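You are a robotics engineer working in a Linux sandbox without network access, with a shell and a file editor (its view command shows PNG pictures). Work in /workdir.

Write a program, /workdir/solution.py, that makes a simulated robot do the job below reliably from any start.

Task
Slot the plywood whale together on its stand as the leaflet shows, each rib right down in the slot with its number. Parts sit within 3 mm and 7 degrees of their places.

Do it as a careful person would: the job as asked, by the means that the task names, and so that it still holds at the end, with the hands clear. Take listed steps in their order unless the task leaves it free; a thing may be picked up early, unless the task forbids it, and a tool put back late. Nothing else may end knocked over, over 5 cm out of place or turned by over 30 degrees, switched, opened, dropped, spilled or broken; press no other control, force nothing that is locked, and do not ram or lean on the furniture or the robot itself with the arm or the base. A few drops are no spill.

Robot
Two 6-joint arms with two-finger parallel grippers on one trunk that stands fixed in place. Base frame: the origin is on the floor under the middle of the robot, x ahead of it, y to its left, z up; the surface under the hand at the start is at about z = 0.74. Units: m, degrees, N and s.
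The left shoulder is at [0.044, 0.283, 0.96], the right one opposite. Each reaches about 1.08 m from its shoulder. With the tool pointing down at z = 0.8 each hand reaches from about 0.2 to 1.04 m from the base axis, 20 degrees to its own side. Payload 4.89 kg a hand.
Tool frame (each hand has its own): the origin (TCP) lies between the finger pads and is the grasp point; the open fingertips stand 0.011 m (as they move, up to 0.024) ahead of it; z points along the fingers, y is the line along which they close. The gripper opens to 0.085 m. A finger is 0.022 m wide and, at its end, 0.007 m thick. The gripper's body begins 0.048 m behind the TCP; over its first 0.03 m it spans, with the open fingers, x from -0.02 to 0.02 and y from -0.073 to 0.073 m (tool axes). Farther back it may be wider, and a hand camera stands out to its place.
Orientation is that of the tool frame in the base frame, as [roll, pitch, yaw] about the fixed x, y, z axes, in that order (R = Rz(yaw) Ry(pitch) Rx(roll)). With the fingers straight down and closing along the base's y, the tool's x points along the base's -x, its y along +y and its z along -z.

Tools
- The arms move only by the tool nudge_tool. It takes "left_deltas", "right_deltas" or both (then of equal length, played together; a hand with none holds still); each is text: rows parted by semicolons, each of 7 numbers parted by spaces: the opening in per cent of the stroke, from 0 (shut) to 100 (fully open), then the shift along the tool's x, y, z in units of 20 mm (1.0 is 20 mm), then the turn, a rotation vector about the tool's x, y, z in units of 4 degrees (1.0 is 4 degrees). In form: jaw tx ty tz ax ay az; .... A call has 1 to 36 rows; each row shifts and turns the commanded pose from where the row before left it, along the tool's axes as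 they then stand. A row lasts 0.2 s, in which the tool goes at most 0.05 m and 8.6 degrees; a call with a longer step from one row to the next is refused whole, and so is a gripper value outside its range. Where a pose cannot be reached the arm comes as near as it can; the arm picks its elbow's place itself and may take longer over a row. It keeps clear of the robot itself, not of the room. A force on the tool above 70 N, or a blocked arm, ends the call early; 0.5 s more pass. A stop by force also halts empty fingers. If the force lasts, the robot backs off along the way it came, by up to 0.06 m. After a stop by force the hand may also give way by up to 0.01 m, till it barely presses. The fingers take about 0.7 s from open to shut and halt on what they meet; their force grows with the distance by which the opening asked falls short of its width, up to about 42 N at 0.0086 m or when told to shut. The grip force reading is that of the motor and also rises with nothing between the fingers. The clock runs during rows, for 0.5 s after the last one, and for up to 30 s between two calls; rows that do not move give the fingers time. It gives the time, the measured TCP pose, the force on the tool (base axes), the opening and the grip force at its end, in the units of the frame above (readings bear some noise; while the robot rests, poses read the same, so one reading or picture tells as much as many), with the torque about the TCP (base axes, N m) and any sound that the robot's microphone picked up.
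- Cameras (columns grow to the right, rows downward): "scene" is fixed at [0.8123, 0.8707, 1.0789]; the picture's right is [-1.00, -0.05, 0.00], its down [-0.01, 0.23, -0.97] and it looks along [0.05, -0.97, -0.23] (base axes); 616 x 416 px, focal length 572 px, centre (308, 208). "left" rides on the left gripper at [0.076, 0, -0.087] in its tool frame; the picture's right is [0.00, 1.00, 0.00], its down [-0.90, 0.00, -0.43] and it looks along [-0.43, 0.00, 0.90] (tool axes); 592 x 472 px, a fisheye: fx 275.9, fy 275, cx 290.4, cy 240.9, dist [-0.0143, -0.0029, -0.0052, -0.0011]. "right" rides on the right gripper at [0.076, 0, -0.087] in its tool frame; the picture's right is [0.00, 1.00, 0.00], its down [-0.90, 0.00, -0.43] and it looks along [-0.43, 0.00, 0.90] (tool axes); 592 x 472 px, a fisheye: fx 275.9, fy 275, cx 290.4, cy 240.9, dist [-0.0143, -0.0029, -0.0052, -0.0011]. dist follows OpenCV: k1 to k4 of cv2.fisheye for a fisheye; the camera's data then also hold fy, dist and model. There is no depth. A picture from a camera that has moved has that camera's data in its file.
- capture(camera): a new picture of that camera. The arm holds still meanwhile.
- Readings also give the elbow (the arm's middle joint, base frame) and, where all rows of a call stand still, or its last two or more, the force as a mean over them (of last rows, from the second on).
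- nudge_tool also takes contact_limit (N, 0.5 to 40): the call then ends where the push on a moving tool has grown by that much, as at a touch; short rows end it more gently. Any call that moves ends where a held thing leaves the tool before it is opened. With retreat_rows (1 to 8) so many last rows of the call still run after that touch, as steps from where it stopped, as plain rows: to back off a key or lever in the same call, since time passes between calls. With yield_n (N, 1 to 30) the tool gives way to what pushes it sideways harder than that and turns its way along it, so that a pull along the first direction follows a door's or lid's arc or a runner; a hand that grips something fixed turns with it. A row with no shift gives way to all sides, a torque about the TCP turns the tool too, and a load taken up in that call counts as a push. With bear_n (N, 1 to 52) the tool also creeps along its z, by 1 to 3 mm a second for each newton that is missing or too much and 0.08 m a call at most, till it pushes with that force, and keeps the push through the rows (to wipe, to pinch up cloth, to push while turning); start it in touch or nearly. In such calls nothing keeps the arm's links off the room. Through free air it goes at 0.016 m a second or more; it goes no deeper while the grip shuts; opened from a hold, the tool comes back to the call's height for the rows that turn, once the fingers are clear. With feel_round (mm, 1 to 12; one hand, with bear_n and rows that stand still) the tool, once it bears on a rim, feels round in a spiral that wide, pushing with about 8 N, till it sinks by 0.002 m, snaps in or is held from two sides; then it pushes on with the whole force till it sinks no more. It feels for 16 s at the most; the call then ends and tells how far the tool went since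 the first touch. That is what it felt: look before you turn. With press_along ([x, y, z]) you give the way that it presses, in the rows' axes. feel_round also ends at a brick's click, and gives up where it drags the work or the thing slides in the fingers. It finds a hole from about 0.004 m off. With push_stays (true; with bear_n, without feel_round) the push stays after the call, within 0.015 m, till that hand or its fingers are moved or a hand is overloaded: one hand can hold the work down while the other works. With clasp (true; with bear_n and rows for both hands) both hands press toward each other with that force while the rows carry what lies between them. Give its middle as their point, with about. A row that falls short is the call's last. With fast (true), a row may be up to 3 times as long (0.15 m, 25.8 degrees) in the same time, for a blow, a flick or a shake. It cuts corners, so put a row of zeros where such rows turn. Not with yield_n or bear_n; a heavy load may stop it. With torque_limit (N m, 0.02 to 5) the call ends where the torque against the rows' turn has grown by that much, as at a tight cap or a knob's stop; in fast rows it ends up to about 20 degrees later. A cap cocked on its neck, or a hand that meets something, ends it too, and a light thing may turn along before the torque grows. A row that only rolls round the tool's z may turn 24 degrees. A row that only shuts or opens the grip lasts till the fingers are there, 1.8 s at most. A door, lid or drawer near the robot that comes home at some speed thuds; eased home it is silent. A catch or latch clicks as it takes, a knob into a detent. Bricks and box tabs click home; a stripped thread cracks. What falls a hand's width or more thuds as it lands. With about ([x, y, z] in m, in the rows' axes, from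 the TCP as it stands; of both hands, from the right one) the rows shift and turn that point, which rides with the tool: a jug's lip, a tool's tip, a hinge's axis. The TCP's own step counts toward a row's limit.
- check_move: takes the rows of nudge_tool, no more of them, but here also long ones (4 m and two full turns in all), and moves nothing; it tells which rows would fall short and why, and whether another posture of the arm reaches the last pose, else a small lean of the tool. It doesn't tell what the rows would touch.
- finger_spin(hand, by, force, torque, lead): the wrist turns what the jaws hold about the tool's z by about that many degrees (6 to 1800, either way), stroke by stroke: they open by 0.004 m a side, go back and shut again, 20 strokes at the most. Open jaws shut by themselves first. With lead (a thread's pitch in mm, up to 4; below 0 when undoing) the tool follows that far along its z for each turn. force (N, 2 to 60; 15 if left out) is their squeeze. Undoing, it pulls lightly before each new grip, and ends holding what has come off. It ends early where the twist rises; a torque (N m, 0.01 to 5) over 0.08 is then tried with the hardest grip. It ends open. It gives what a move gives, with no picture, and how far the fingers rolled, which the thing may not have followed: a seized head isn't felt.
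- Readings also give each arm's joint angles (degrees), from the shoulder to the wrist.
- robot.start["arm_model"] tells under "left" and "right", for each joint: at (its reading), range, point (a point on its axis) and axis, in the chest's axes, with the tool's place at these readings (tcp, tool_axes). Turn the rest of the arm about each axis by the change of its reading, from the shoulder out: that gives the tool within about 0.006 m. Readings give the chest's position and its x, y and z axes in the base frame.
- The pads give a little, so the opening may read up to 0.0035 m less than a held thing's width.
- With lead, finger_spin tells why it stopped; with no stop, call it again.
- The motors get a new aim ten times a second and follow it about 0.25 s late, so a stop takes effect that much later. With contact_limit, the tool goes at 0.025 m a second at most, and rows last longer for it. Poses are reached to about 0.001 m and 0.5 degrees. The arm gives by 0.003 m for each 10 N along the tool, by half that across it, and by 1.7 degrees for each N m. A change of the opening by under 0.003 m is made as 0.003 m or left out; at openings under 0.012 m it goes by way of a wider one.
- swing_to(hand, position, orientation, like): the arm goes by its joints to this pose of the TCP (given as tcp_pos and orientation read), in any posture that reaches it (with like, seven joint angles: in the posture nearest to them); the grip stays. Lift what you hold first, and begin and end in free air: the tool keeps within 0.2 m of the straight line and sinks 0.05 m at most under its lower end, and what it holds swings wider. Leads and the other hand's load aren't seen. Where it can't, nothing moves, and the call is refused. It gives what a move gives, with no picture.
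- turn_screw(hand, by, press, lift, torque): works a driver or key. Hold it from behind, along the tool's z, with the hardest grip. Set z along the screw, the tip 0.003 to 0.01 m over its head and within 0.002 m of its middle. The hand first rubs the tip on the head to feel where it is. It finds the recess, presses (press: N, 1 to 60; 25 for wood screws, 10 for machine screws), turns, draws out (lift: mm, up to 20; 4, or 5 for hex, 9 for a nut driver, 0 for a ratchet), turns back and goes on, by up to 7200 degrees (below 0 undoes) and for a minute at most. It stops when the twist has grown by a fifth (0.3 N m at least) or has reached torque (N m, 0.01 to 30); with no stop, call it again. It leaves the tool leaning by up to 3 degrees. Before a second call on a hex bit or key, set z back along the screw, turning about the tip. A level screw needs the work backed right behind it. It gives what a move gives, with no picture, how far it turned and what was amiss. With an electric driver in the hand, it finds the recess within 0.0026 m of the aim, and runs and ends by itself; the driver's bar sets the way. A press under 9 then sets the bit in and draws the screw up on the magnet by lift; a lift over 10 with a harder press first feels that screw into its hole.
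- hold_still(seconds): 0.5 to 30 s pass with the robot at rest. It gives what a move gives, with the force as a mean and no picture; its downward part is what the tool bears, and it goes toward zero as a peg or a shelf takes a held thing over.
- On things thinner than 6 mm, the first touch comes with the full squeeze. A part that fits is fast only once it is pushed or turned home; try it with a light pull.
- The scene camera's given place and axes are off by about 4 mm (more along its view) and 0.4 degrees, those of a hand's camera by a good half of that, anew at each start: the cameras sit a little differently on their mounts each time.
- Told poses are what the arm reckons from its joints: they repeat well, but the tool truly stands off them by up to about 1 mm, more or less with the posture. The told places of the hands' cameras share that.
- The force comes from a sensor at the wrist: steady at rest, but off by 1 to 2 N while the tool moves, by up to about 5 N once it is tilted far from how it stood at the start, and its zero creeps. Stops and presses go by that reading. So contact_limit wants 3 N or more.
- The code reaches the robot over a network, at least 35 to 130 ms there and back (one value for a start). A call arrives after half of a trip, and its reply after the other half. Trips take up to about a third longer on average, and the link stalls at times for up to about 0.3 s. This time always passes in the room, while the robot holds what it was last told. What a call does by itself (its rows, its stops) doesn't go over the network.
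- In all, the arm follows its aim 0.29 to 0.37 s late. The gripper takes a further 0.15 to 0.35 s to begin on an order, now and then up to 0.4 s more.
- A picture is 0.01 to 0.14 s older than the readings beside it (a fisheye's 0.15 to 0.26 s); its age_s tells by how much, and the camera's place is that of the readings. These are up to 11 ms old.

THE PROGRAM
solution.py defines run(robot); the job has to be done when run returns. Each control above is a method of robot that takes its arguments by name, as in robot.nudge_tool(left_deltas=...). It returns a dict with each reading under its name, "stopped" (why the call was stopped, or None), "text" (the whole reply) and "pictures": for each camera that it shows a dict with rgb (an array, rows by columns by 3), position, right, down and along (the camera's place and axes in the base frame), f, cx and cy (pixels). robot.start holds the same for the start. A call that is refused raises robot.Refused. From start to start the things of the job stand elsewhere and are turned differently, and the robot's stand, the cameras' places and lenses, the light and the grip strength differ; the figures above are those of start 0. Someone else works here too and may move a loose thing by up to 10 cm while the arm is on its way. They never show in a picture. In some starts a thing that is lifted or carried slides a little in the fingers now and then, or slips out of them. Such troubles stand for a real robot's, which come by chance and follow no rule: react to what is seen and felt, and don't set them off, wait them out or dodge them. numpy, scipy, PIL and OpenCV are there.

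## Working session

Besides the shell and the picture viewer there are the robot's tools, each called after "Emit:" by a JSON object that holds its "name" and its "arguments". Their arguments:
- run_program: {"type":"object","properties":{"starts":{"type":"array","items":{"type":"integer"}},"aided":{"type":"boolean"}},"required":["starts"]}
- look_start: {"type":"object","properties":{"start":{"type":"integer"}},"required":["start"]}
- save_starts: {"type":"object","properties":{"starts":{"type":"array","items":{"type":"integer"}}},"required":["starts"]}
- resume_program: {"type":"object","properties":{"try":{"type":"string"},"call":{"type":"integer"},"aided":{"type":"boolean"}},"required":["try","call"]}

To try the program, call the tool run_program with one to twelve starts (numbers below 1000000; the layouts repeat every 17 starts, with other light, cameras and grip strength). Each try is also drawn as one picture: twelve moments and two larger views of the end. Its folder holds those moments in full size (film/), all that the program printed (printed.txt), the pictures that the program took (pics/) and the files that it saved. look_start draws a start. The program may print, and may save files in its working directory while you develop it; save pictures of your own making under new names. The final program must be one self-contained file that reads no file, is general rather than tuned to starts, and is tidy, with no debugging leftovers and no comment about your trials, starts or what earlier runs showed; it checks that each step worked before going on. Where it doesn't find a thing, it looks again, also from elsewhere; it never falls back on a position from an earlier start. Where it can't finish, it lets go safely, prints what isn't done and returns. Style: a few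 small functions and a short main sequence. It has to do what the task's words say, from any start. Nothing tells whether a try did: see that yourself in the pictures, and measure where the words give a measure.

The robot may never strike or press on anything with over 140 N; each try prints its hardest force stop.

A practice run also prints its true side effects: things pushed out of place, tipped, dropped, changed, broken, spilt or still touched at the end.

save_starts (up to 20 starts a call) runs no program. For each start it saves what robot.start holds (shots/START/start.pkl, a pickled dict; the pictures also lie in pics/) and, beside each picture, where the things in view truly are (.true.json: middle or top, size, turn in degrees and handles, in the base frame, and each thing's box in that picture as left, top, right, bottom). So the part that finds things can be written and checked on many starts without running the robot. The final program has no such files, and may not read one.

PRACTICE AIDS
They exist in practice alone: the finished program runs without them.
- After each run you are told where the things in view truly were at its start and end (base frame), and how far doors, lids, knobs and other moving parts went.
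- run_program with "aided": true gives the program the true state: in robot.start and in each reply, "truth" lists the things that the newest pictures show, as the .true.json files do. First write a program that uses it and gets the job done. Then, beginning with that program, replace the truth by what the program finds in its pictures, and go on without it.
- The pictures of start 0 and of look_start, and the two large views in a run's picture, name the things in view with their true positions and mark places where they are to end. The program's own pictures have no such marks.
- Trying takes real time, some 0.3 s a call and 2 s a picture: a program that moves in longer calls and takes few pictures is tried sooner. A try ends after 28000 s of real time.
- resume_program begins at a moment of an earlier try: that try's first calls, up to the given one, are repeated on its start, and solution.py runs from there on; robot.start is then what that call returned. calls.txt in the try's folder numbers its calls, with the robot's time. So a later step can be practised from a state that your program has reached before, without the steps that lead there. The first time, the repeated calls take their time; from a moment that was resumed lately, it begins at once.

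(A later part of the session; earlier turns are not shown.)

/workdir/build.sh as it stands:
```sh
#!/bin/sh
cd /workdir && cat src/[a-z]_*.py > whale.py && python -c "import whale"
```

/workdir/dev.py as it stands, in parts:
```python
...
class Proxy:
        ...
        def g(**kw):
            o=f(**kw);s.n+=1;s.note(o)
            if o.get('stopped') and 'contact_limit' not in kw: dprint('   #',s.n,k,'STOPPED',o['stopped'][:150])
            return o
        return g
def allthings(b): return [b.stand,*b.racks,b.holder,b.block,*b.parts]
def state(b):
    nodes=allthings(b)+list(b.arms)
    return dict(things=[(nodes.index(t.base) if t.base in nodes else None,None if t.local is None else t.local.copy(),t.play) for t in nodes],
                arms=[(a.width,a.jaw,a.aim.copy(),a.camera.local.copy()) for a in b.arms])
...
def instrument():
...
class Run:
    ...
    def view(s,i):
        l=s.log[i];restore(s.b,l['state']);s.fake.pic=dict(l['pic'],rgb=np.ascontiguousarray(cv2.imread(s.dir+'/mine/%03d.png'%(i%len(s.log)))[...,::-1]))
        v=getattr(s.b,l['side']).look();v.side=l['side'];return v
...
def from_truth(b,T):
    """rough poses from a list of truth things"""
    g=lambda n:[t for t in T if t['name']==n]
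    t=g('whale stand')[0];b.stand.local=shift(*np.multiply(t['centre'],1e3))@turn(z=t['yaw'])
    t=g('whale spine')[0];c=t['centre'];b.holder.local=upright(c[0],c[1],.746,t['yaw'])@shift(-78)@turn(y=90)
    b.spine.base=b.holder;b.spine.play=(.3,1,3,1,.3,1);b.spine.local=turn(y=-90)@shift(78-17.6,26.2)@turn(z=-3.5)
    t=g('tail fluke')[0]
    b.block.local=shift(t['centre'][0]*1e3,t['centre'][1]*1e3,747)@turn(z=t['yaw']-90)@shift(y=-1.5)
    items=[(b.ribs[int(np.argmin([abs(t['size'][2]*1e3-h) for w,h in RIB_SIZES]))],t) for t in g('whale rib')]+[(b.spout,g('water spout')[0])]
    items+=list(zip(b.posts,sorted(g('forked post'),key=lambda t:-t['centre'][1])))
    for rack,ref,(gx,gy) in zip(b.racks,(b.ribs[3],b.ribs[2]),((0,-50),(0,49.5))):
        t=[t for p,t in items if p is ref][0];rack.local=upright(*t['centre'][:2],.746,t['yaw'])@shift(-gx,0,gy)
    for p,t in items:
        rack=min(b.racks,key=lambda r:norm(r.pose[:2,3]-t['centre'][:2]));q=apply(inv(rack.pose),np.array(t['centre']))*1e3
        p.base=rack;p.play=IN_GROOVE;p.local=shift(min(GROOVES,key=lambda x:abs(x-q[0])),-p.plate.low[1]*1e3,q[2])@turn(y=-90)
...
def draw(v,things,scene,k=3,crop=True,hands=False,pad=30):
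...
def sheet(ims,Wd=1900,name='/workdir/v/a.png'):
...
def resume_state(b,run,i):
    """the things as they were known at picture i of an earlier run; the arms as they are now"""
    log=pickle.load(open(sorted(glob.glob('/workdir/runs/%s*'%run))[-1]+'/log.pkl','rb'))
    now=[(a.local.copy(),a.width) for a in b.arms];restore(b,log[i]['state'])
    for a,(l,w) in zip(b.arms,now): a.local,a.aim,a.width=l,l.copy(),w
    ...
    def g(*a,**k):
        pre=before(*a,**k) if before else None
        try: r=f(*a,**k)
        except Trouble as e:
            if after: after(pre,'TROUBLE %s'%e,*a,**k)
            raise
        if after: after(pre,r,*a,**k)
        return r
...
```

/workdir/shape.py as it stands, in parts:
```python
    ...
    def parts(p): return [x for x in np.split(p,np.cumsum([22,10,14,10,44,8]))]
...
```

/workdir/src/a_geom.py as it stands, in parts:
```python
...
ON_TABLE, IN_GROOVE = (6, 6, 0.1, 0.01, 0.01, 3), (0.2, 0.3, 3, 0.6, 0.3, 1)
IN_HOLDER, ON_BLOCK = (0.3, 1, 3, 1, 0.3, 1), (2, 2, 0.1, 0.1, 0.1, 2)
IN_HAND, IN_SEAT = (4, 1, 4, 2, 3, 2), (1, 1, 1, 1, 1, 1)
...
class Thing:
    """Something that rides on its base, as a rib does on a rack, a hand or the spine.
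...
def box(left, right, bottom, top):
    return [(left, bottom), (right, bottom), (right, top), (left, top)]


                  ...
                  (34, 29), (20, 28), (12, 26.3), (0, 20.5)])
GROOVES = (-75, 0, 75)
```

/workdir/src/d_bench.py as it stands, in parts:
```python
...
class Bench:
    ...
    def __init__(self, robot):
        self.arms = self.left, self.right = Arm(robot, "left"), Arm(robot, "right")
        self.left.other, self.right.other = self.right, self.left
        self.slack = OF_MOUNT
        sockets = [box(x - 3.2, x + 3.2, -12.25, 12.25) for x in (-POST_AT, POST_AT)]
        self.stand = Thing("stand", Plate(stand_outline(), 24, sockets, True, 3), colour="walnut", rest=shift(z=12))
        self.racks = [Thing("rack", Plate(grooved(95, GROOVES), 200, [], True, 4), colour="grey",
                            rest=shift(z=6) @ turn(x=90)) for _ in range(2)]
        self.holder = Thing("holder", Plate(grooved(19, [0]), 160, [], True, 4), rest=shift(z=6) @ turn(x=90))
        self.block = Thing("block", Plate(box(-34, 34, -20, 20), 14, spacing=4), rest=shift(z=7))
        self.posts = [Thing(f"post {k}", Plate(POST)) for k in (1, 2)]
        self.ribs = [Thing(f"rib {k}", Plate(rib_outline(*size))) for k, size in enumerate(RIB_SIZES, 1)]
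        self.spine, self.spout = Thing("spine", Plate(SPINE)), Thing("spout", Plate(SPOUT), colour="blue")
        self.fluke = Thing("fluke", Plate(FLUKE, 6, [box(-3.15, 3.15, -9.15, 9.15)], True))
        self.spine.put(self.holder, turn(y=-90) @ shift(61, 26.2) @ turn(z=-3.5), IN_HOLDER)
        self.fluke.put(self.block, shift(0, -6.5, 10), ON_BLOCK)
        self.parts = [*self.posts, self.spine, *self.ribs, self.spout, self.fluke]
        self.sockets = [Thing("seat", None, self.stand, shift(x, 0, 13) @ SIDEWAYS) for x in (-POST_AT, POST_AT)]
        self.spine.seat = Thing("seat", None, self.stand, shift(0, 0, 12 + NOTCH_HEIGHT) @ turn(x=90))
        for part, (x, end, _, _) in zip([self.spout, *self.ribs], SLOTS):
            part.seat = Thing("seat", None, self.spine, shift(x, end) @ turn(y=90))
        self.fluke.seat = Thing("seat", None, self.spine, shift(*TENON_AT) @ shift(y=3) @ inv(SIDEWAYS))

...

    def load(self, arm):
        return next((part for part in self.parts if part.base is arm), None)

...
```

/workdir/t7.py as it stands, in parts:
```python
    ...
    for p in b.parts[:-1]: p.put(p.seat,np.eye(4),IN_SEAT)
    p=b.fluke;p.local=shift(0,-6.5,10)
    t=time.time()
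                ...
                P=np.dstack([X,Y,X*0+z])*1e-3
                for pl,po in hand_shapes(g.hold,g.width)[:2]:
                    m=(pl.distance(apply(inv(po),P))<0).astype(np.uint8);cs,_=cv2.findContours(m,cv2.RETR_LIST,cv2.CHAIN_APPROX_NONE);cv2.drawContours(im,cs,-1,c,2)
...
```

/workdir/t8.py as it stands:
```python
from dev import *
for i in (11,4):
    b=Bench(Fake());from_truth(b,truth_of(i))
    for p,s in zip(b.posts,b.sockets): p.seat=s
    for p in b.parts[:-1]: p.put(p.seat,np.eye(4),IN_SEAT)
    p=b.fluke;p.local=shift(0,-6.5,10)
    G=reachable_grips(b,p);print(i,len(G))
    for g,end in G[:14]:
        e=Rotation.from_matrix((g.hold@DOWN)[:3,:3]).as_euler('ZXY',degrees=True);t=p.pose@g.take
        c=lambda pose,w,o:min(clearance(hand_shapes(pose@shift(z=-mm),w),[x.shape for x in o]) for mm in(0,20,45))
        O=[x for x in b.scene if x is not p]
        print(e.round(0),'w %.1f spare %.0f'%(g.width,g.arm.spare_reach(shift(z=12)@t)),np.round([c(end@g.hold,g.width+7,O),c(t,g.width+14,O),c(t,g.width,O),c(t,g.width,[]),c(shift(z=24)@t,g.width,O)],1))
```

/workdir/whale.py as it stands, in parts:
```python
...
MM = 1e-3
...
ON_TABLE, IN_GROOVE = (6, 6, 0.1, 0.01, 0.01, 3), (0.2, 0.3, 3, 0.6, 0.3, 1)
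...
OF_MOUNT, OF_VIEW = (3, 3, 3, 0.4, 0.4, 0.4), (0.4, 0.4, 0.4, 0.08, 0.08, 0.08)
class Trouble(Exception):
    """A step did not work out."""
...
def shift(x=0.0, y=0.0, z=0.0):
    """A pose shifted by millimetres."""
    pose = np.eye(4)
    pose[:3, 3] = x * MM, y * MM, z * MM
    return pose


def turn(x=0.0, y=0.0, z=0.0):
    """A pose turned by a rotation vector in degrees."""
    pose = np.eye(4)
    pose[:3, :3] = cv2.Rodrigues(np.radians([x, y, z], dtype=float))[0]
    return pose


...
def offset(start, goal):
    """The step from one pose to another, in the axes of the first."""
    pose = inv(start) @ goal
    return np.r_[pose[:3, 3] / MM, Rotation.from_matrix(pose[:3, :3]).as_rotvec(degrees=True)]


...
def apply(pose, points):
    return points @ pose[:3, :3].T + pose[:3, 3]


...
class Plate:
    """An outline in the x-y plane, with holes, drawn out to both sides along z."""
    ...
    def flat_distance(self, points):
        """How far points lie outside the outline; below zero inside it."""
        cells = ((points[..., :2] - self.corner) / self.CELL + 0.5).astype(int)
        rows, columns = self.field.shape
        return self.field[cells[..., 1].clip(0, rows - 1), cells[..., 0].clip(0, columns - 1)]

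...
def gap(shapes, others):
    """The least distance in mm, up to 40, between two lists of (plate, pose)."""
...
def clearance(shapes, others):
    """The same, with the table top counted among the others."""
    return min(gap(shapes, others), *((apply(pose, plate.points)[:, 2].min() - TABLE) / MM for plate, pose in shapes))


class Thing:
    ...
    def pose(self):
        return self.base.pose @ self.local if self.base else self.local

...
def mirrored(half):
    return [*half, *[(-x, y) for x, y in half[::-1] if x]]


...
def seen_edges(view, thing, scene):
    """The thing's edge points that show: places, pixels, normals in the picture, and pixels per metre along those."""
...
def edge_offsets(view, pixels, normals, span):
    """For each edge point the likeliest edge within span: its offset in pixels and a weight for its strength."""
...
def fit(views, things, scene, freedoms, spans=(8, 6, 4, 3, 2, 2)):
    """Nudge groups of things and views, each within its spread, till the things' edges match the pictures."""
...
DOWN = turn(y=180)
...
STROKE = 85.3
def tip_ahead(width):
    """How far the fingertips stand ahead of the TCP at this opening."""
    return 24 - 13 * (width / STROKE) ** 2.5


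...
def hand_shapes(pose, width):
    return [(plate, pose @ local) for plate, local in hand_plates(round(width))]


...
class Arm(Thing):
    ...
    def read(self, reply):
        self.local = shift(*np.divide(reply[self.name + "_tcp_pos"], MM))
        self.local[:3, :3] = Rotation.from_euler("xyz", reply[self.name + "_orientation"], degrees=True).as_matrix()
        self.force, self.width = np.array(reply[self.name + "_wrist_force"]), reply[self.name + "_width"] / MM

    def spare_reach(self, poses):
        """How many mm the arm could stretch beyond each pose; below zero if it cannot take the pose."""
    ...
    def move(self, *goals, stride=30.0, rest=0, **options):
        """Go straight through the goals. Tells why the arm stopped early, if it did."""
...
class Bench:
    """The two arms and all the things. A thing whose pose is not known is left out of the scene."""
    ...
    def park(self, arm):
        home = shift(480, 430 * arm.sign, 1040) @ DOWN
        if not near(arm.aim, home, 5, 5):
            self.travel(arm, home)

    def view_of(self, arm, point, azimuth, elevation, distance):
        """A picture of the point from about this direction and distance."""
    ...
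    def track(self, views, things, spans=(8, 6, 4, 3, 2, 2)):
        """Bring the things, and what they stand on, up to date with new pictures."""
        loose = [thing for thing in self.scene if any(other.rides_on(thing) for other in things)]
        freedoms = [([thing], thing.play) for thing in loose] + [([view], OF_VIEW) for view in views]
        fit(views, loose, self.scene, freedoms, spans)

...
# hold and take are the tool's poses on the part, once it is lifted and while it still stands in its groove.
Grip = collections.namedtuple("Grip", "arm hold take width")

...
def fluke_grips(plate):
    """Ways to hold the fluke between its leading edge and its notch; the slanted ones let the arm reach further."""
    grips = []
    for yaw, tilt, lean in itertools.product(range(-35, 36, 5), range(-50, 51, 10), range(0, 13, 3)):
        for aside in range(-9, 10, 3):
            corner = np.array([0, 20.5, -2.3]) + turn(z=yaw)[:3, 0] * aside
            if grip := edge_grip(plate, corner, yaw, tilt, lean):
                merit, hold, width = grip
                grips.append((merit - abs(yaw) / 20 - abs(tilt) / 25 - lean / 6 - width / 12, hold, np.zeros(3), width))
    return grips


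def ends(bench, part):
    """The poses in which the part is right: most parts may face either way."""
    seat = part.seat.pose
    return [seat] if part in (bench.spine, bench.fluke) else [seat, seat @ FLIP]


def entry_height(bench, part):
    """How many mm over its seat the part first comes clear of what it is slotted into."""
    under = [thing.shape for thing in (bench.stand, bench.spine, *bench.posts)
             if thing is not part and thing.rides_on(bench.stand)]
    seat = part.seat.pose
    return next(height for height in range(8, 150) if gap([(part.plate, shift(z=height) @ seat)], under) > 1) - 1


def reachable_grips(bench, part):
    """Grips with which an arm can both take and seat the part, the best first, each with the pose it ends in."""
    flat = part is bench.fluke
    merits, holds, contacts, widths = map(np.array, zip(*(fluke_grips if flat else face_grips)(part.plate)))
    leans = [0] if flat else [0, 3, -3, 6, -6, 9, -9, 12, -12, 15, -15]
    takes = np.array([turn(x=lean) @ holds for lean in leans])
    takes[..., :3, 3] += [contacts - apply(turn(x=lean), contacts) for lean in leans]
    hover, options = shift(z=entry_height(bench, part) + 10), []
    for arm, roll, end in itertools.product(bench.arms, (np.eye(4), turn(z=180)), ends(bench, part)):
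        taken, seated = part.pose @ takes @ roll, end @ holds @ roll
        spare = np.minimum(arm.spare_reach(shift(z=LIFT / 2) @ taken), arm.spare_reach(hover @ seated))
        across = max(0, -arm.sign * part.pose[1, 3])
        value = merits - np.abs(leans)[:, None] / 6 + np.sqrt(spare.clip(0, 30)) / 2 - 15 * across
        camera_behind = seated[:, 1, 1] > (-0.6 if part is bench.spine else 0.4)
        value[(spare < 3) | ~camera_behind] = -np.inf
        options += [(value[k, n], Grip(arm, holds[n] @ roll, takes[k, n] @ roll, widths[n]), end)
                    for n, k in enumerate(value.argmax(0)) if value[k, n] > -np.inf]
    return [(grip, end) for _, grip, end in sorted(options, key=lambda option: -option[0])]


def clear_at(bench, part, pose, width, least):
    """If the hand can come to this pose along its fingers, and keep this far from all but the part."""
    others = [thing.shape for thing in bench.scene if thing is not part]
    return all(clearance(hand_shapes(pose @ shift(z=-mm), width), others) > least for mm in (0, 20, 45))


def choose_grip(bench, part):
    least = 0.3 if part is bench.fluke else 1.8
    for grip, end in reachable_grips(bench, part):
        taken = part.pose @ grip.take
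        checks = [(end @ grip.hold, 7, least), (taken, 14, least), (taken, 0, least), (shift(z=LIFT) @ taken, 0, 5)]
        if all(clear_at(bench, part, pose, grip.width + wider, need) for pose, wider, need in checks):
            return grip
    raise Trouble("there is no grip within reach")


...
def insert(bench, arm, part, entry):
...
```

```bash
cd /workdir; cat > src/f_grip.py <<'E'


# ---------------------------------------------------------------- choosing a grip

FLIP = turn(y=180)
LIFT, WIDER = 24, 22

# hold and take are the tool's poses on the part: once it is lifted, and as the fingers begin to close.
Grip = collections.namedtuple("Grip", "arm hold take width")


@functools.lru_cache(None)
def face_grips(plate):
    """Ways to hold an upright plate by its faces: merit, hold, take, width, and the middle of the contact."""
    pad = np.array(list(itertools.product(range(-10, 11, 2), [0], range(-13, 24, 2)))) * MM
    rim, grips = plate.points * [1, 1, 0] / MM, []
    balance = (np.argwhere(plate.field < 0).mean(0)[::-1] * plate.CELL + plate.corner)[0]
    for tilt in range(-60, 61, 10):
        slant = turn(z=tilt) @ turn(x=90)
        across, _, deep = (rim @ slant[:3, :3]).T
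        for aside in np.arange(across.min() - 3, across.max() + 3, 2 + plate.radius // 0.04):
            first = deep[abs(across - aside) < 11].min()
            for depth in (11, 14, 17, 20, 24, 28, 34):
                hold = slant @ shift(aside, 0, first + depth - 24)
                spots = apply(hold, pad)
                spots = spots[plate.flat_distance(spots) < 0]
                if len(spots) > 18:
                    lever = abs(spots[:, 0].mean() - balance) / plate.radius
                    grips.append((2 * np.log(len(spots)) - abs(tilt) / 25 - 4 * lever, hold, hold, 6, spots.mean(0)))
    return grips


def edge_grip(plate, corner, yaw, tilt, lean):
    """Merit, hold and width of a grip on a lying plate's edges, or None if the plate would slip out.

    The corner is a point on the line along which the lowest corners of the fingers close.
    """
    tips = shift(*corner) @ turn(z=yaw) @ turn(x=lean) @ turn(y=tilt) @ DOWN @ shift(11 * np.sign(tilt))
    points = apply(inv(tips), plate.points) / MM
    covered = (abs(points[:, 0]) < 11) & (points[:, 2] < 0)
    if not covered.any():
        return None
    (across, span, _), facing = points[covered].T, plate.face_b[covered] @ tips[:3, 1]
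    a, b, width = span < span.min() + 0.8, span > span.max() - 0.8, np.ptp(span)
    overlap = min(across[a].max() - across[b].min(), across[b].max() - across[a].min())
    if overlap < 0 or min(-facing[a].min(), facing[b].max()) < 0.85 or width > STROKE - 3:
        return None
    return min(overlap, 8) / 4, tips @ shift(0, span.min() + width / 2, -tip_ahead(width)), width


@functools.lru_cache(None)
def fluke_grips(plate):
    """Ways to hold the fluke between its leading edge and its notch; the slanted ones let the arm reach further.

    A leaning hand's near finger goes down beside the block, so the far one first draws the fluke toward it.
    """
    grips = []
    for yaw, tilt, lean in itertools.product(range(-35, 36, 5), range(-50, 51, 10), range(0, 13, 3)):
        for aside in range(-9, 10, 3):
            if grip := edge_grip(plate, [0, 20.5, -2.3] + turn(z=yaw)[:3, 0] * aside, yaw, tilt, lean):
                merit, hold, width = grip
                take = shift(*turn(z=yaw)[:3, 1] * (-6 if lean and abs(yaw) > 15 else 0)) @ hold
                merit -= abs(yaw) / 20 + abs(tilt) / 25 + lean / 6 + width / 12
                grips.append((merit, hold, take, width, np.zeros(3)))
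    return grips


def ends(bench, part):
    """The poses in which the part is right: most parts may face either way."""
    seat = part.seat.pose
    return [seat] if part in (bench.spine, bench.fluke) else [seat, seat @ FLIP]


def entry_height(bench, part):
    """How many mm over its seat the part first comes clear of what it is slotted into."""
    under = [thing.shape for thing in bench.supports(part)]
    return next(mm for mm in range(8, 150) if gap([(part.plate, shift(z=mm) @ part.seat.pose)], under) > 1) - 1


def reachable_grips(bench, part):
    """Grips with which an arm can both take and seat the part, the best first, each with the pose it ends in.

    To reach further the hand may lean; an upright part then swings between the fingers as it leaves its groove.
    """
    flat = part is bench.fluke
    merits, holds, starts, widths, contacts = map(np.array, zip(*(fluke_grips if flat else face_grips)(part.plate)))
    leans = [0] if flat else [0, 3, -3, 6, -6, 9, -9, 12, -12, 15, -15]
    takes = np.array([turn(x=lean) @ starts for lean in leans])
    takes[..., :3, 3] += [contacts - apply(turn(x=lean), contacts) for lean in leans]
    hover, options = shift(z=entry_height(bench, part) + 10), []
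    for arm, roll, end in itertools.product(bench.arms, (np.eye(4), turn(z=180)), ends(bench, part)):
        taken, seated = part.pose @ takes @ roll, end @ holds @ roll
        spare = np.minimum(arm.spare_reach(shift(z=LIFT / 2) @ taken), arm.spare_reach(hover @ seated))
        across = max(0, -arm.sign * part.pose[1, 3])
        value = merits - np.abs(leans)[:, None] / 6 + np.sqrt(spare.clip(0, 30)) / 2 - 15 * across
        camera_behind = seated[:, 1, 1] > (-0.6 if part is bench.spine else 0.4)
        value[(spare < 3) | ~camera_behind] = -np.inf
        options += [(value[k, n], Grip(arm, holds[n] @ roll, takes[k, n] @ roll, widths[n]), end)
                    for n, k in enumerate(value.argmax(0)) if value[k, n] > -np.inf]
    return [(grip, end) for _, grip, end in sorted(options, key=lambda option: -option[0])]


def clear_at(bench, part, pose, width, least):
    """If the hand can come to this pose along its fingers, and keep this far from all but the part."""
    others = [thing.shape for thing in bench.scene if thing is not part]
    return all(clearance(hand_shapes(pose @ shift(z=-mm), width), others) > least for mm in (0, 20, 45))


def choose_grip(bench, part):
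    least = 0.3 if part is bench.fluke else 1.8
    for grip, end in reachable_grips(bench, part):
        taken, opening = part.pose @ grip.take, min(grip.width + WIDER, STROKE)
        if (clear_at(bench, part, end @ grip.hold, grip.width + 7, least)
                and clear_at(bench, part, taken, opening, least) and clear_at(bench, part, taken, grip.width, least)
                and clear_at(bench, part, shift(z=LIFT) @ taken, grip.width, 5)):
            return grip
    raise Trouble("there is no grip within reach")
E
python - <<'E'
def sub(p,a,b,n=1):
    s=open(p).read();assert s.count(a)>=1,(p,a);open(p,'w').write(s.replace(a,b))
sub('src/d_bench.py','''    def load(self''','''    def supports(self, part):
        """What the part is slotted into."""
        return [self.stand] if part in self.posts else self.posts if part is self.spine else [self.spine]

    def load(self''')
sub('t7.py',"hand_shapes(g.hold,g.width)","hand_shapes(g.hold,g.width)")
E
./build.sh; python t7.py; python - <<'E'
import sys;sys.path.insert(0,'/workdir')
from dev import *
for n in range(18,26):
    st,L=pickle.load(open('cal_s%d.pkl'%n,'rb')) if 0 else (None,None)
R=Run('020');R.view(124);print(offset(shift(0,-6.5,10),R.b.fluke.local))
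E
```

```text
0 1399 right yaw,lean,tilt [-180.    0.    0.] w 46.1 spare 20 [ 0.    2.03 -2.3 ] 0.5s
1 1399 right yaw,lean,tilt [-180.    0.    0.] w 46.1 spare 32 [ 0.    2.03 -2.3 ] 0.4s
2 1399 right yaw,lean,tilt [175.  -0. -40.] w 43.8 spare 26 [-10.09   1.87   4.77] 0.5s
3 1399 right yaw,lean,tilt [-180.    0.    0.] w 46.1 spare 41 [ 0.    2.03 -2.3 ] 0.4s
4 1399 right yaw,lean,tilt [-150.   -6.   30.] w 41.7 spare 13 [21.27  8.71  1.04] 0.5s
5 1399 right yaw,lean,tilt [-180.    0.    0.] w 46.1 spare 100 [ 0.    2.03 -2.3 ] 0.5s
6 1399 right yaw,lean,tilt [-180.    0.    0.] w 46.1 spare 60 [ 0.    2.03 -2.3 ] 0.5s
7 1399 right yaw,lean,tilt [-180.    0.    0.] w 46.1 spare 30 [ 0.    2.03 -2.3 ] 0.5s
8 1399 right yaw,lean,tilt [150.   0. -30.] w 41.3 spare 30 [-21.22   8.8    3.2 ] 0.5s
9 1399 right yaw,lean,tilt [-180.   -6.    0.] w 46.3 spare 28 [ 0.    2.52 -4.19] 0.4s
10 1399 right yaw,lean,tilt [-180.   -3.    0.] w 46.3 spare 32 [ 0.    2.23 -3.26] 0.5s
11 1399 right yaw,lean,tilt [-150.   -9.   30.] w 41.4 spare 5 [26.51 11.63 -0.05] 0.4s
12 1399 right yaw,lean,tilt [150.  -3. -40.] w 41.4 spare 14 [-22.99   9.53   3.68] 0.4s
13 1399 right yaw,lean,tilt [-180.    0.    0.] w 46.1 spare 37 [ 0.    2.03 -2.3 ] 0.4s
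14 1399 right yaw,lean,tilt [175.  -0. -10.] w 46.7 spare 55 [-3.39  2.74 -0.39] 0.5s
15 1399 right yaw,lean,tilt [-180.    0.    0.] w 46.1 spare 23 [ 0.    2.03 -2.3 ] 0.4s
16 1399 right yaw,lean,tilt [155.   0. -20.] w 41.4 spare 28 [-20.77   7.52   1.46] 0.4s
[ 0.16 -3.9  -0.05  0.05 -0.1   0.3 ]
```

```bash
cd /workdir; cat > t6.py <<'E'
from dev import *
R=Run('020');b=R.b;ims=[]
V=[R.view(i) for i in (124,125)]
b.track(V,[b.fluke]);print(b.fluke.local[:3,3]*1e3)
for v in V: ims.append(draw(v,[b.fluke,b.block],b.scene,k=3,pad=40))
v=R.view(126);ims.append(draw(v,[b.block],b.scene,k=3,pad=40))
v=R.view(127);ims.append(draw(v,[b.block],b.scene,k=3,pad=40))
sheet(ims,1500)
E
python t6.py
```

```text
[ -0.37 -10.35   9.97]
```

View /workdir/v/a.png

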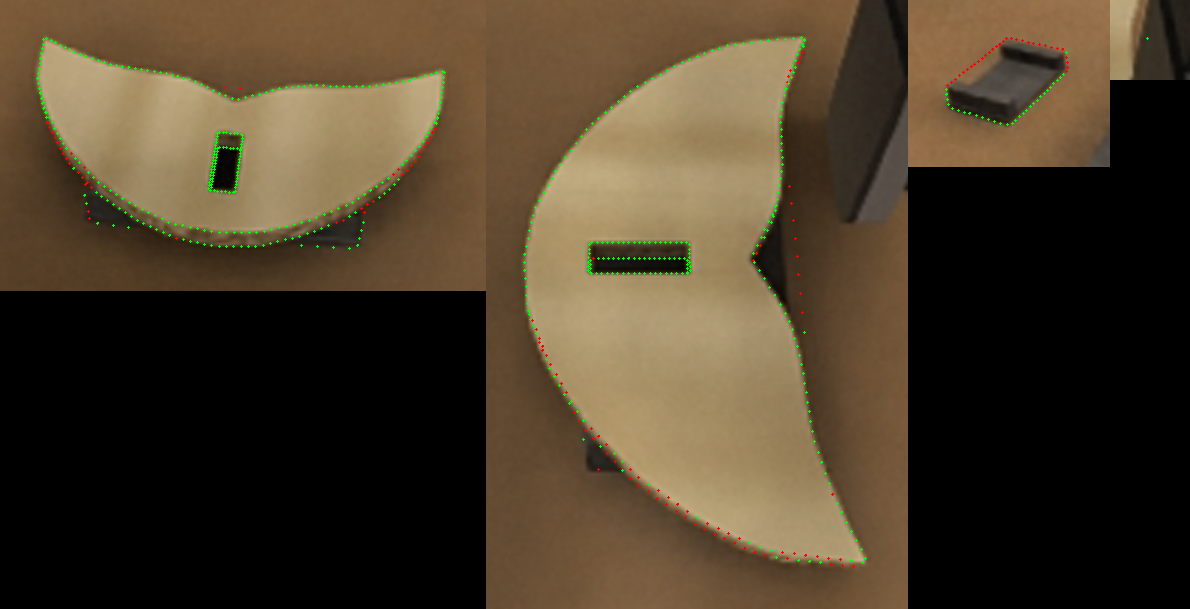

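```bash
cd /workdir; python - <<'E'
s=open('dev.py').read()
s=s.replace("def allthings(b): return [b.stand,*b.racks,b.holder,b.block,*b.parts]","def allthings(b): return [b.stand,*b.racks,b.holder,b.block,*b.parts]\ndef seats(b): return [*b.sockets,*[p.seat for p in b.parts[2:]]]")
s=s.replace("    nodes=allthings(b)+list(b.arms)\n    return dict(things=[(nodes.index(t.base) if t.base in nodes else None,None if t.local is None else t.local.copy(),t.play) for t in nodes],",
"    nodes=allthings(b)+list(b.arms)+seats(b)\n    return dict(sockets=[b.sockets.index(p.seat) if p.seat else None for p in b.posts],things=[(nodes.index(t.base) if t.base in nodes else None,None if t.local is None else t.local.copy(),t.play) for t in nodes],")
s=s.replace("    nodes=allthings(b)+list(b.arms)\n    for t,(k,l,*pl)","    nodes=allthings(b)+list(b.arms)+seats(b);b.slack=OF_VIEW\n    for p,k in zip(b.posts,st.get('sockets',(1,0))): p.seat=None if k is None else b.sockets[k]\n    for t,(k,l,*pl)")
open('dev.py','w').write(s)
E
cat > solution.py <<'E'
import sys; sys.path.insert(0,'/workdir')
import dev,whale
from whale import *
def run(robot):
    dev.instrument(); r=dev.Proxy(robot)
    b=whale.Bench(r); dev.resume_state(b,'020',129)
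    a=b.right;a.jaw=0
    a.move(shift(z=40)@a.aim);b.park(b.left)
    for az,el in ((0,30),(0,60),(45,35),(80,40),(-40,35)):
        try: b.view_of(a,b.block.middle+[0,0,.02],az,el,170)
        except Trouble as e: print(e)
E
```

```text
(no output)
```

Emit:
{"name": "resume_program", "arguments": {"try": "020_start32", "call": 443}}

```text
start 32: the program ran to its end; ended at 952 s after 12 calls; force stops 0; side effects: wh fluke is still touched; picture: runs/025_start32/film.png
truly, at the start (base frame, m): whale stand middle [0.832, 0.041, 0.752], turned -101.0 degrees; forked post middle [0.747, 0.39, 0.788], turned 6.0 degrees; forked post middle [0.712, -0.257, 0.788], turned -1.0 degrees; whale spine middle [1.02, -0.001, 0.798], turned -89.0 degrees; whale rib middle [0.899, 0.384, 0.793], turned 6.0 degrees; whale rib middle [0.861, -0.347, 0.791], turned -1.0 degrees; whale rib middle [0.787, -0.248, 0.788], turned -1.0 degrees; whale rib middle [0.835, 0.276, 0.785], turned 6.0 degrees; whale rib middle [0.862, -0.239, 0.782], turned -1.0 degrees; whale rib middle [0.911, 0.277, 0.778], turned 6.0 degrees; whale rib middle [0.786, -0.353, 0.775], turned -1.0 degrees; whale rib middle [0.824, 0.381, 0.771], turned 6.0 degrees; whale rib middle [0.711, -0.347, 0.768], turned -1.0 degrees; whale rib middle [0.755, 0.318, 0.764], turned 6.0 degrees; water spout middle [0.763, 0.251, 0.779], turned 6.0 degrees; tail fluke middle [0.957, -0.289, 0.757], turned -7.0 degrees
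truly, at the end (base frame, m): whale stand middle [0.831, 0.041, 0.752], turned -102.0 degrees; forked post middle [0.85, 0.13, 0.792], turned -102.0 degrees; forked post middle [0.813, -0.048, 0.792], turned -102.0 degrees; whale spine middle [0.828, 0.025, 0.849], turned -102.0 degrees; whale rib middle [0.853, 0.143, 0.839], turned 78.0 degrees; whale rib middle [0.847, 0.117, 0.838], turned 78.0 degrees; whale rib middle [0.842, 0.092, 0.835], turned -102.0 degrees; whale rib middle [0.837, 0.066, 0.832], turned 79.0 degrees; whale rib middle [0.832, 0.041, 0.829], turned 79.0 degrees; whale rib middle [0.827, 0.016, 0.828], turned 78.0 degrees; whale rib middle [0.821, -0.01, 0.828], turned -101.0 degrees; whale rib middle [0.816, -0.035, 0.831], turned -101.0 degrees; whale rib middle [0.811, -0.061, 0.836], turned -101.0 degrees; whale rib middle [0.806, -0.086, 0.842], turned 78.0 degrees; tail fluke middle [0.947, -0.287, 0.841], turned -130.0 degrees; fluke rest middle [0.959, -0.289, 0.747], turned -97.0 degrees
```

```bash
cd /workdir; cat > t6.py <<'E'
from dev import *
from scipy.optimize import minimize
R=Run('025');b=R.b;V=[R.view(i) for i in range(len(R.log))]
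F=Run('020');F.view(124);flu=F.b.fluke.pose
base=b.block.pose@shift(z=-7)@turn(x=90)
def make(p): 
    w,i,h,f,d=p;return Plate(mirrored([(w,0),(w,h),(i,h),(i,f)]),d,[],True,2)
def score(p):
    b.block.plate=make(p);b.block.local=base.copy();T=[copy.copy(v) for v in V]
    fit(T,[b.block],b.scene,[([b.block],ON_TABLE)]+[([v],OF_VIEW) for v in T],(5,3,2))
    s=[]
    for v in T:
        _,px,nm,_=seen_edges(v,b.block,b.scene);m,w=edge_offsets(v,px,nm,3);s+=list(w*np.exp(-m**2/.8))
    return np.mean(s),T
p=np.array([34,26,14,7,36.]);best=score(p)[0]
for step in (2,1,.5):
    for _ in range(2):
        for k in range(5):
            for d in (step,-step):
                q=p.copy();q[k]+=d;s=score(q)[0]
                if s>best: best,p=s,q
s,T=score(p);print(p,s,offset(b.block.pose@turn(x=-90),flu))
sheet([draw(v,[b.block],b.scene,k=2,pad=20) for v in T],1500)
E
python t6.py
```

```text
[33.  24.5 13.   5.  38. ] 0.5860075679962383 [ 0.08 -8.9  16.92  0.05 -0.1   0.14]
```

View /workdir/v/a.png

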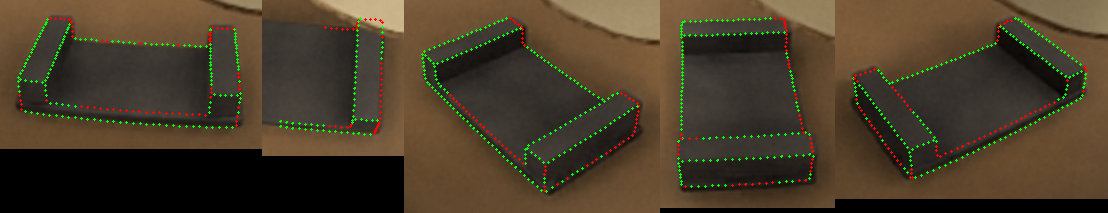

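```bash
cd /workdir; python - <<'E'
def sub(p,a,b,n=1):
    s=open(p).read();assert s.count(a)>=1,(p,a);open(p,'w').write(s.replace(a,b))
sub('src/d_bench.py','Thing("block", Plate(box(-34, 34, -20, 20), 14, spacing=4), rest=shift(z=7))','Thing("cradle", Plate(CRADLE, 38, [], True, 3), rest=turn(x=90))')
sub('src/d_bench.py','shift(0, -6.5, 10), ON_BLOCK','turn(x=-90) @ shift(0, -9.5, 17), IN_CRADLE')
sub('src/a_geom.py','IN_HOLDER, ON_BLOCK = (0.3, 1, 3, 1, 0.3, 1), (2, 2, 0.1, 0.1, 0.1, 2)','IN_HOLDER, IN_CRADLE = (0.3, 1, 3, 1, 0.3, 1), (2, 0.1, 2, 0.1, 2, 0.1)')
sub('src/a_geom.py','GROOVES = (','CRADLE = mirrored([(33, 0), (33, 14), (24, 14), (24, 4.5)])\nGROOVES = (')
F='src/f_grip.py'
s=open(F).read();i=s.index('    """Ways to hold the fluke');j=s.index("def ends(")
s=s[:i]+'''    """Ways to hold the fluke between its leading edge and its notch; the slanted ones let the arm reach further."""
    grips = []
    for yaw, tilt, lean in itertools.product(range(-35, 36, 5), range(-50, 51, 10), range(0, 13, 3)):
        for aside, depth in itertools.product(range(-9, 10, 3), (2.5, 5, 7.5)):
            if grip := edge_grip(plate, [0, 20.5, -depth] + turn(z=yaw)[:3, 0] * aside, yaw, tilt, lean):
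                merit, hold, width = grip
                merit += np.log(depth) - abs(yaw) / 20 - abs(tilt) / 25 - lean / 6
                grips.append((merit, hold, width, np.zeros(3)))
    return grips


'''+s[j:]
s=s.replace("hold, hold, 6, spots","hold, 6, spots").replace("merit, hold, take, width, and","merit, hold, width, and").replace("holds, starts, widths","holds, widths").replace("@ starts for","@ holds for")
s=s.replace("least = 0.3 if part is bench.fluke else 1.8","least = 1.8").replace("once it is lifted, and as the fingers begin to close.","once it is lifted, and while it still stands in its groove.")
open(F,'w').write(s)
sub('dev.py',"b.block.local=shift(t['centre'][0]*1e3,t['centre'][1]*1e3,747)@turn(z=t['yaw']-90)@shift(y=-1.5)","b.cradle.local=shift(t['centre'][0]*1e3,t['centre'][1]*1e3,740)@turn(z=t['yaw']-90)@shift(y=1.5)@turn(x=90)")
sub('t7.py',";p.local=shift(0,-6.5,10)","")
E
sed -i 's/\.block\b/.cradle/g' src/*.py dev.py t7.py; ./build.sh; python t7.py
```

```text
0 3113 right yaw,lean,tilt [-180.    0.    0.] w 46.1 spare 21 [ 0.    2.03 -7.5 ] 1.3s
1 3113 right yaw,lean,tilt [-180.    0.    0.] w 46.1 spare 33 [ 0.    2.03 -7.5 ] 1.3s
2 3113 right yaw,lean,tilt [175.  -0. -40.] w 45.7 spare 25 [-10.     2.83  -0.43] 1.3s
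3 3113 right yaw,lean,tilt [-180.    0.    0.] w 46.1 spare 42 [ 0.    2.03 -7.5 ] 1.4s
4 3113 right yaw,lean,tilt [-160.   -9.   30.] w 43.6 spare 5 [18.2   7.13 -4.91] 1.6s
5 3113 right yaw,lean,tilt [-180.    0.    0.] w 46.1 spare 101 [ 0.    2.03 -7.5 ] 1.4s
6 3113 right yaw,lean,tilt [-180.    0.    0.] w 46.1 spare 60 [ 0.    2.03 -5.  ] 1.4s
7 3113 right yaw,lean,tilt [-180.    0.    0.] w 46.1 spare 31 [ 0.    2.03 -7.5 ] 1.4s
8 3113 right yaw,lean,tilt [160.   0. -40.] w 43.2 spare 34 [-20.25   7.05  -0.43] 1.6s
9 3113 right yaw,lean,tilt [-180.   -6.    0.] w 46.3 spare 28 [ 0.    3.06 -9.33] 1.4s
10 3113 right yaw,lean,tilt [-180.   -3.    0.] w 46.3 spare 32 [ 0.    2.5  -8.44] 1.4s
11 there is no grip within reach
12 3113 right yaw,lean,tilt [155.  -3. -50.] w 41.5 spare 7 [-23.27   8.63   2.36] 1.6s
13 3113 right yaw,lean,tilt [-180.    0.    0.] w 46.1 spare 37 [ 0.    2.03 -7.5 ] 1.4s
14 3113 right yaw,lean,tilt [175.  -0. -10.] w 46.4 spare 56 [-6.4   2.83 -5.59] 1.4s
15 3113 right yaw,lean,tilt [-180.    0.    0.] w 46.1 spare 24 [ 0.    2.03 -7.5 ] 1.4s
16 3113 right yaw,lean,tilt [170.   0. -30.] w 45.3 spare 28 [-12.64   3.68  -2.  ] 1.4s
```

View /workdir/v/a.png

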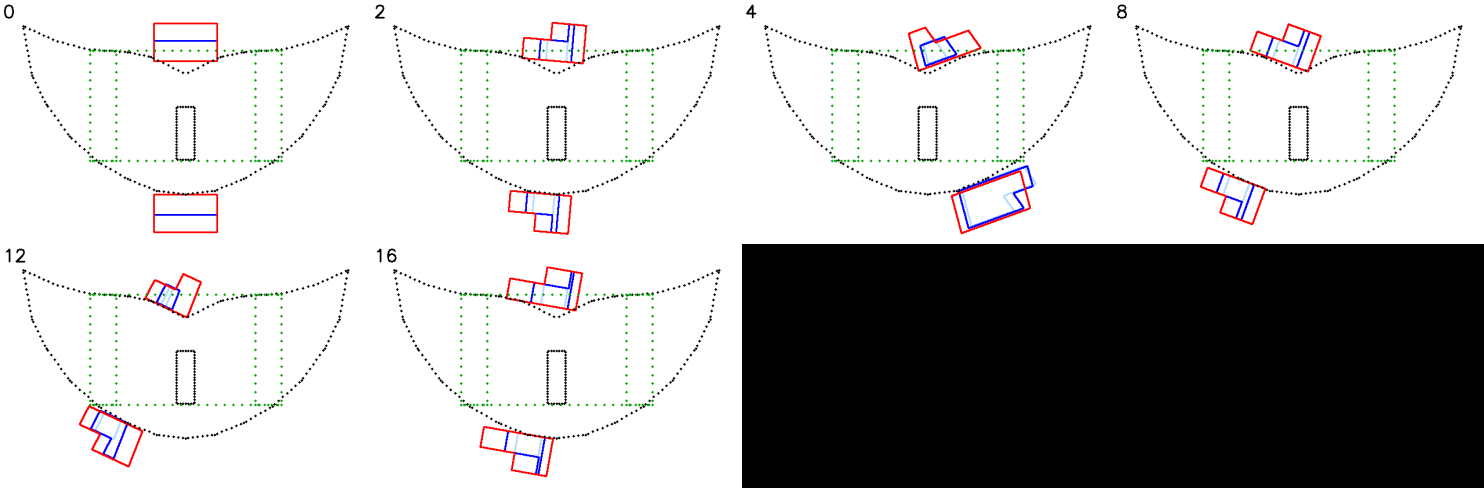

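```bash
cd /workdir; sed -i 's/range(-50, 51, 10), range(0, 13, 3))/range(-50, 51, 10), range(0, 16, 3))/; s/range(-35, 36, 5), range(-50/range(-30, 31, 5), range(-50/' src/f_grip.py; ./build.sh; python t7.py | grep -E "^(4|11|12) "; sed -i 's/;p.local=shift(0,-6.5,10)//' t8.py; python t8.py | head -16
```

```text
4 3372 right yaw,lean,tilt [-160.   -9.   30.] w 43.6 spare 5 [18.2   7.13 -4.91] 1.6s
11 there is no grip within reach
12 3372 right yaw,lean,tilt [155.  -3. -50.] w 41.5 spare 7 [-23.27   8.63   2.36] 1.4s
11 33
[-150.  -12.   30.] w 41.7 spare 9 [10.9  0.5 -2.   0.  11.1]
[-150.  -15.   30.] w 41.5 spare 16 [10.7 -2.  -3.3 -2.1  8.7]
[-150.  -12.   30.] w 41.4 spare 7 [11.7  0.5 -3.  -0.  10.6]
[-150.  -12.   30.] w 41.5 spare 9 [11.6  2.9 -2.   2.4 13.4]
[-150.  -15.   30.] w 41.2 spare 14 [11.8 -2.1 -3.3 -2.1  8.3]
[-150.  -15.   30.] w 41.3 spare 16 [11.2  0.3 -2.5  0.2 11.2]
[-155.  -15.   30.] w 41.5 spare 10 [12.3 -2.  -2.1 -2.1  9.1]
[-150.  -15.   30.] w 41.2 spare 15 [12.3  0.3 -3.3  0.2 10.7]
[-155.  -15.   30.] w 41.5 spare 12 [11.3 -2.  -2.1 -2.1  9.9]
[-155.  -15.   30.] w 41.5 spare 11 [12.9  0.4 -1.4  0.2 11.5]
[150. -15. -30.] w 41.5 spare 4 [10.7 -2.  -3.3 -2.1  8.7]
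[-150.  -12.   30.] w 41.4 spare 7 [12.3  2.8 -2.5  2.4 13. ]
[150. -15. -40.] w 41.5 spare 6 [10.3 -2.3 -3.3 -2.1  8.3]
[-150.  -15.   30.] w 41.2 spare 17 [11.6  2.6 -2.   2.5 13.6]
4 139
```

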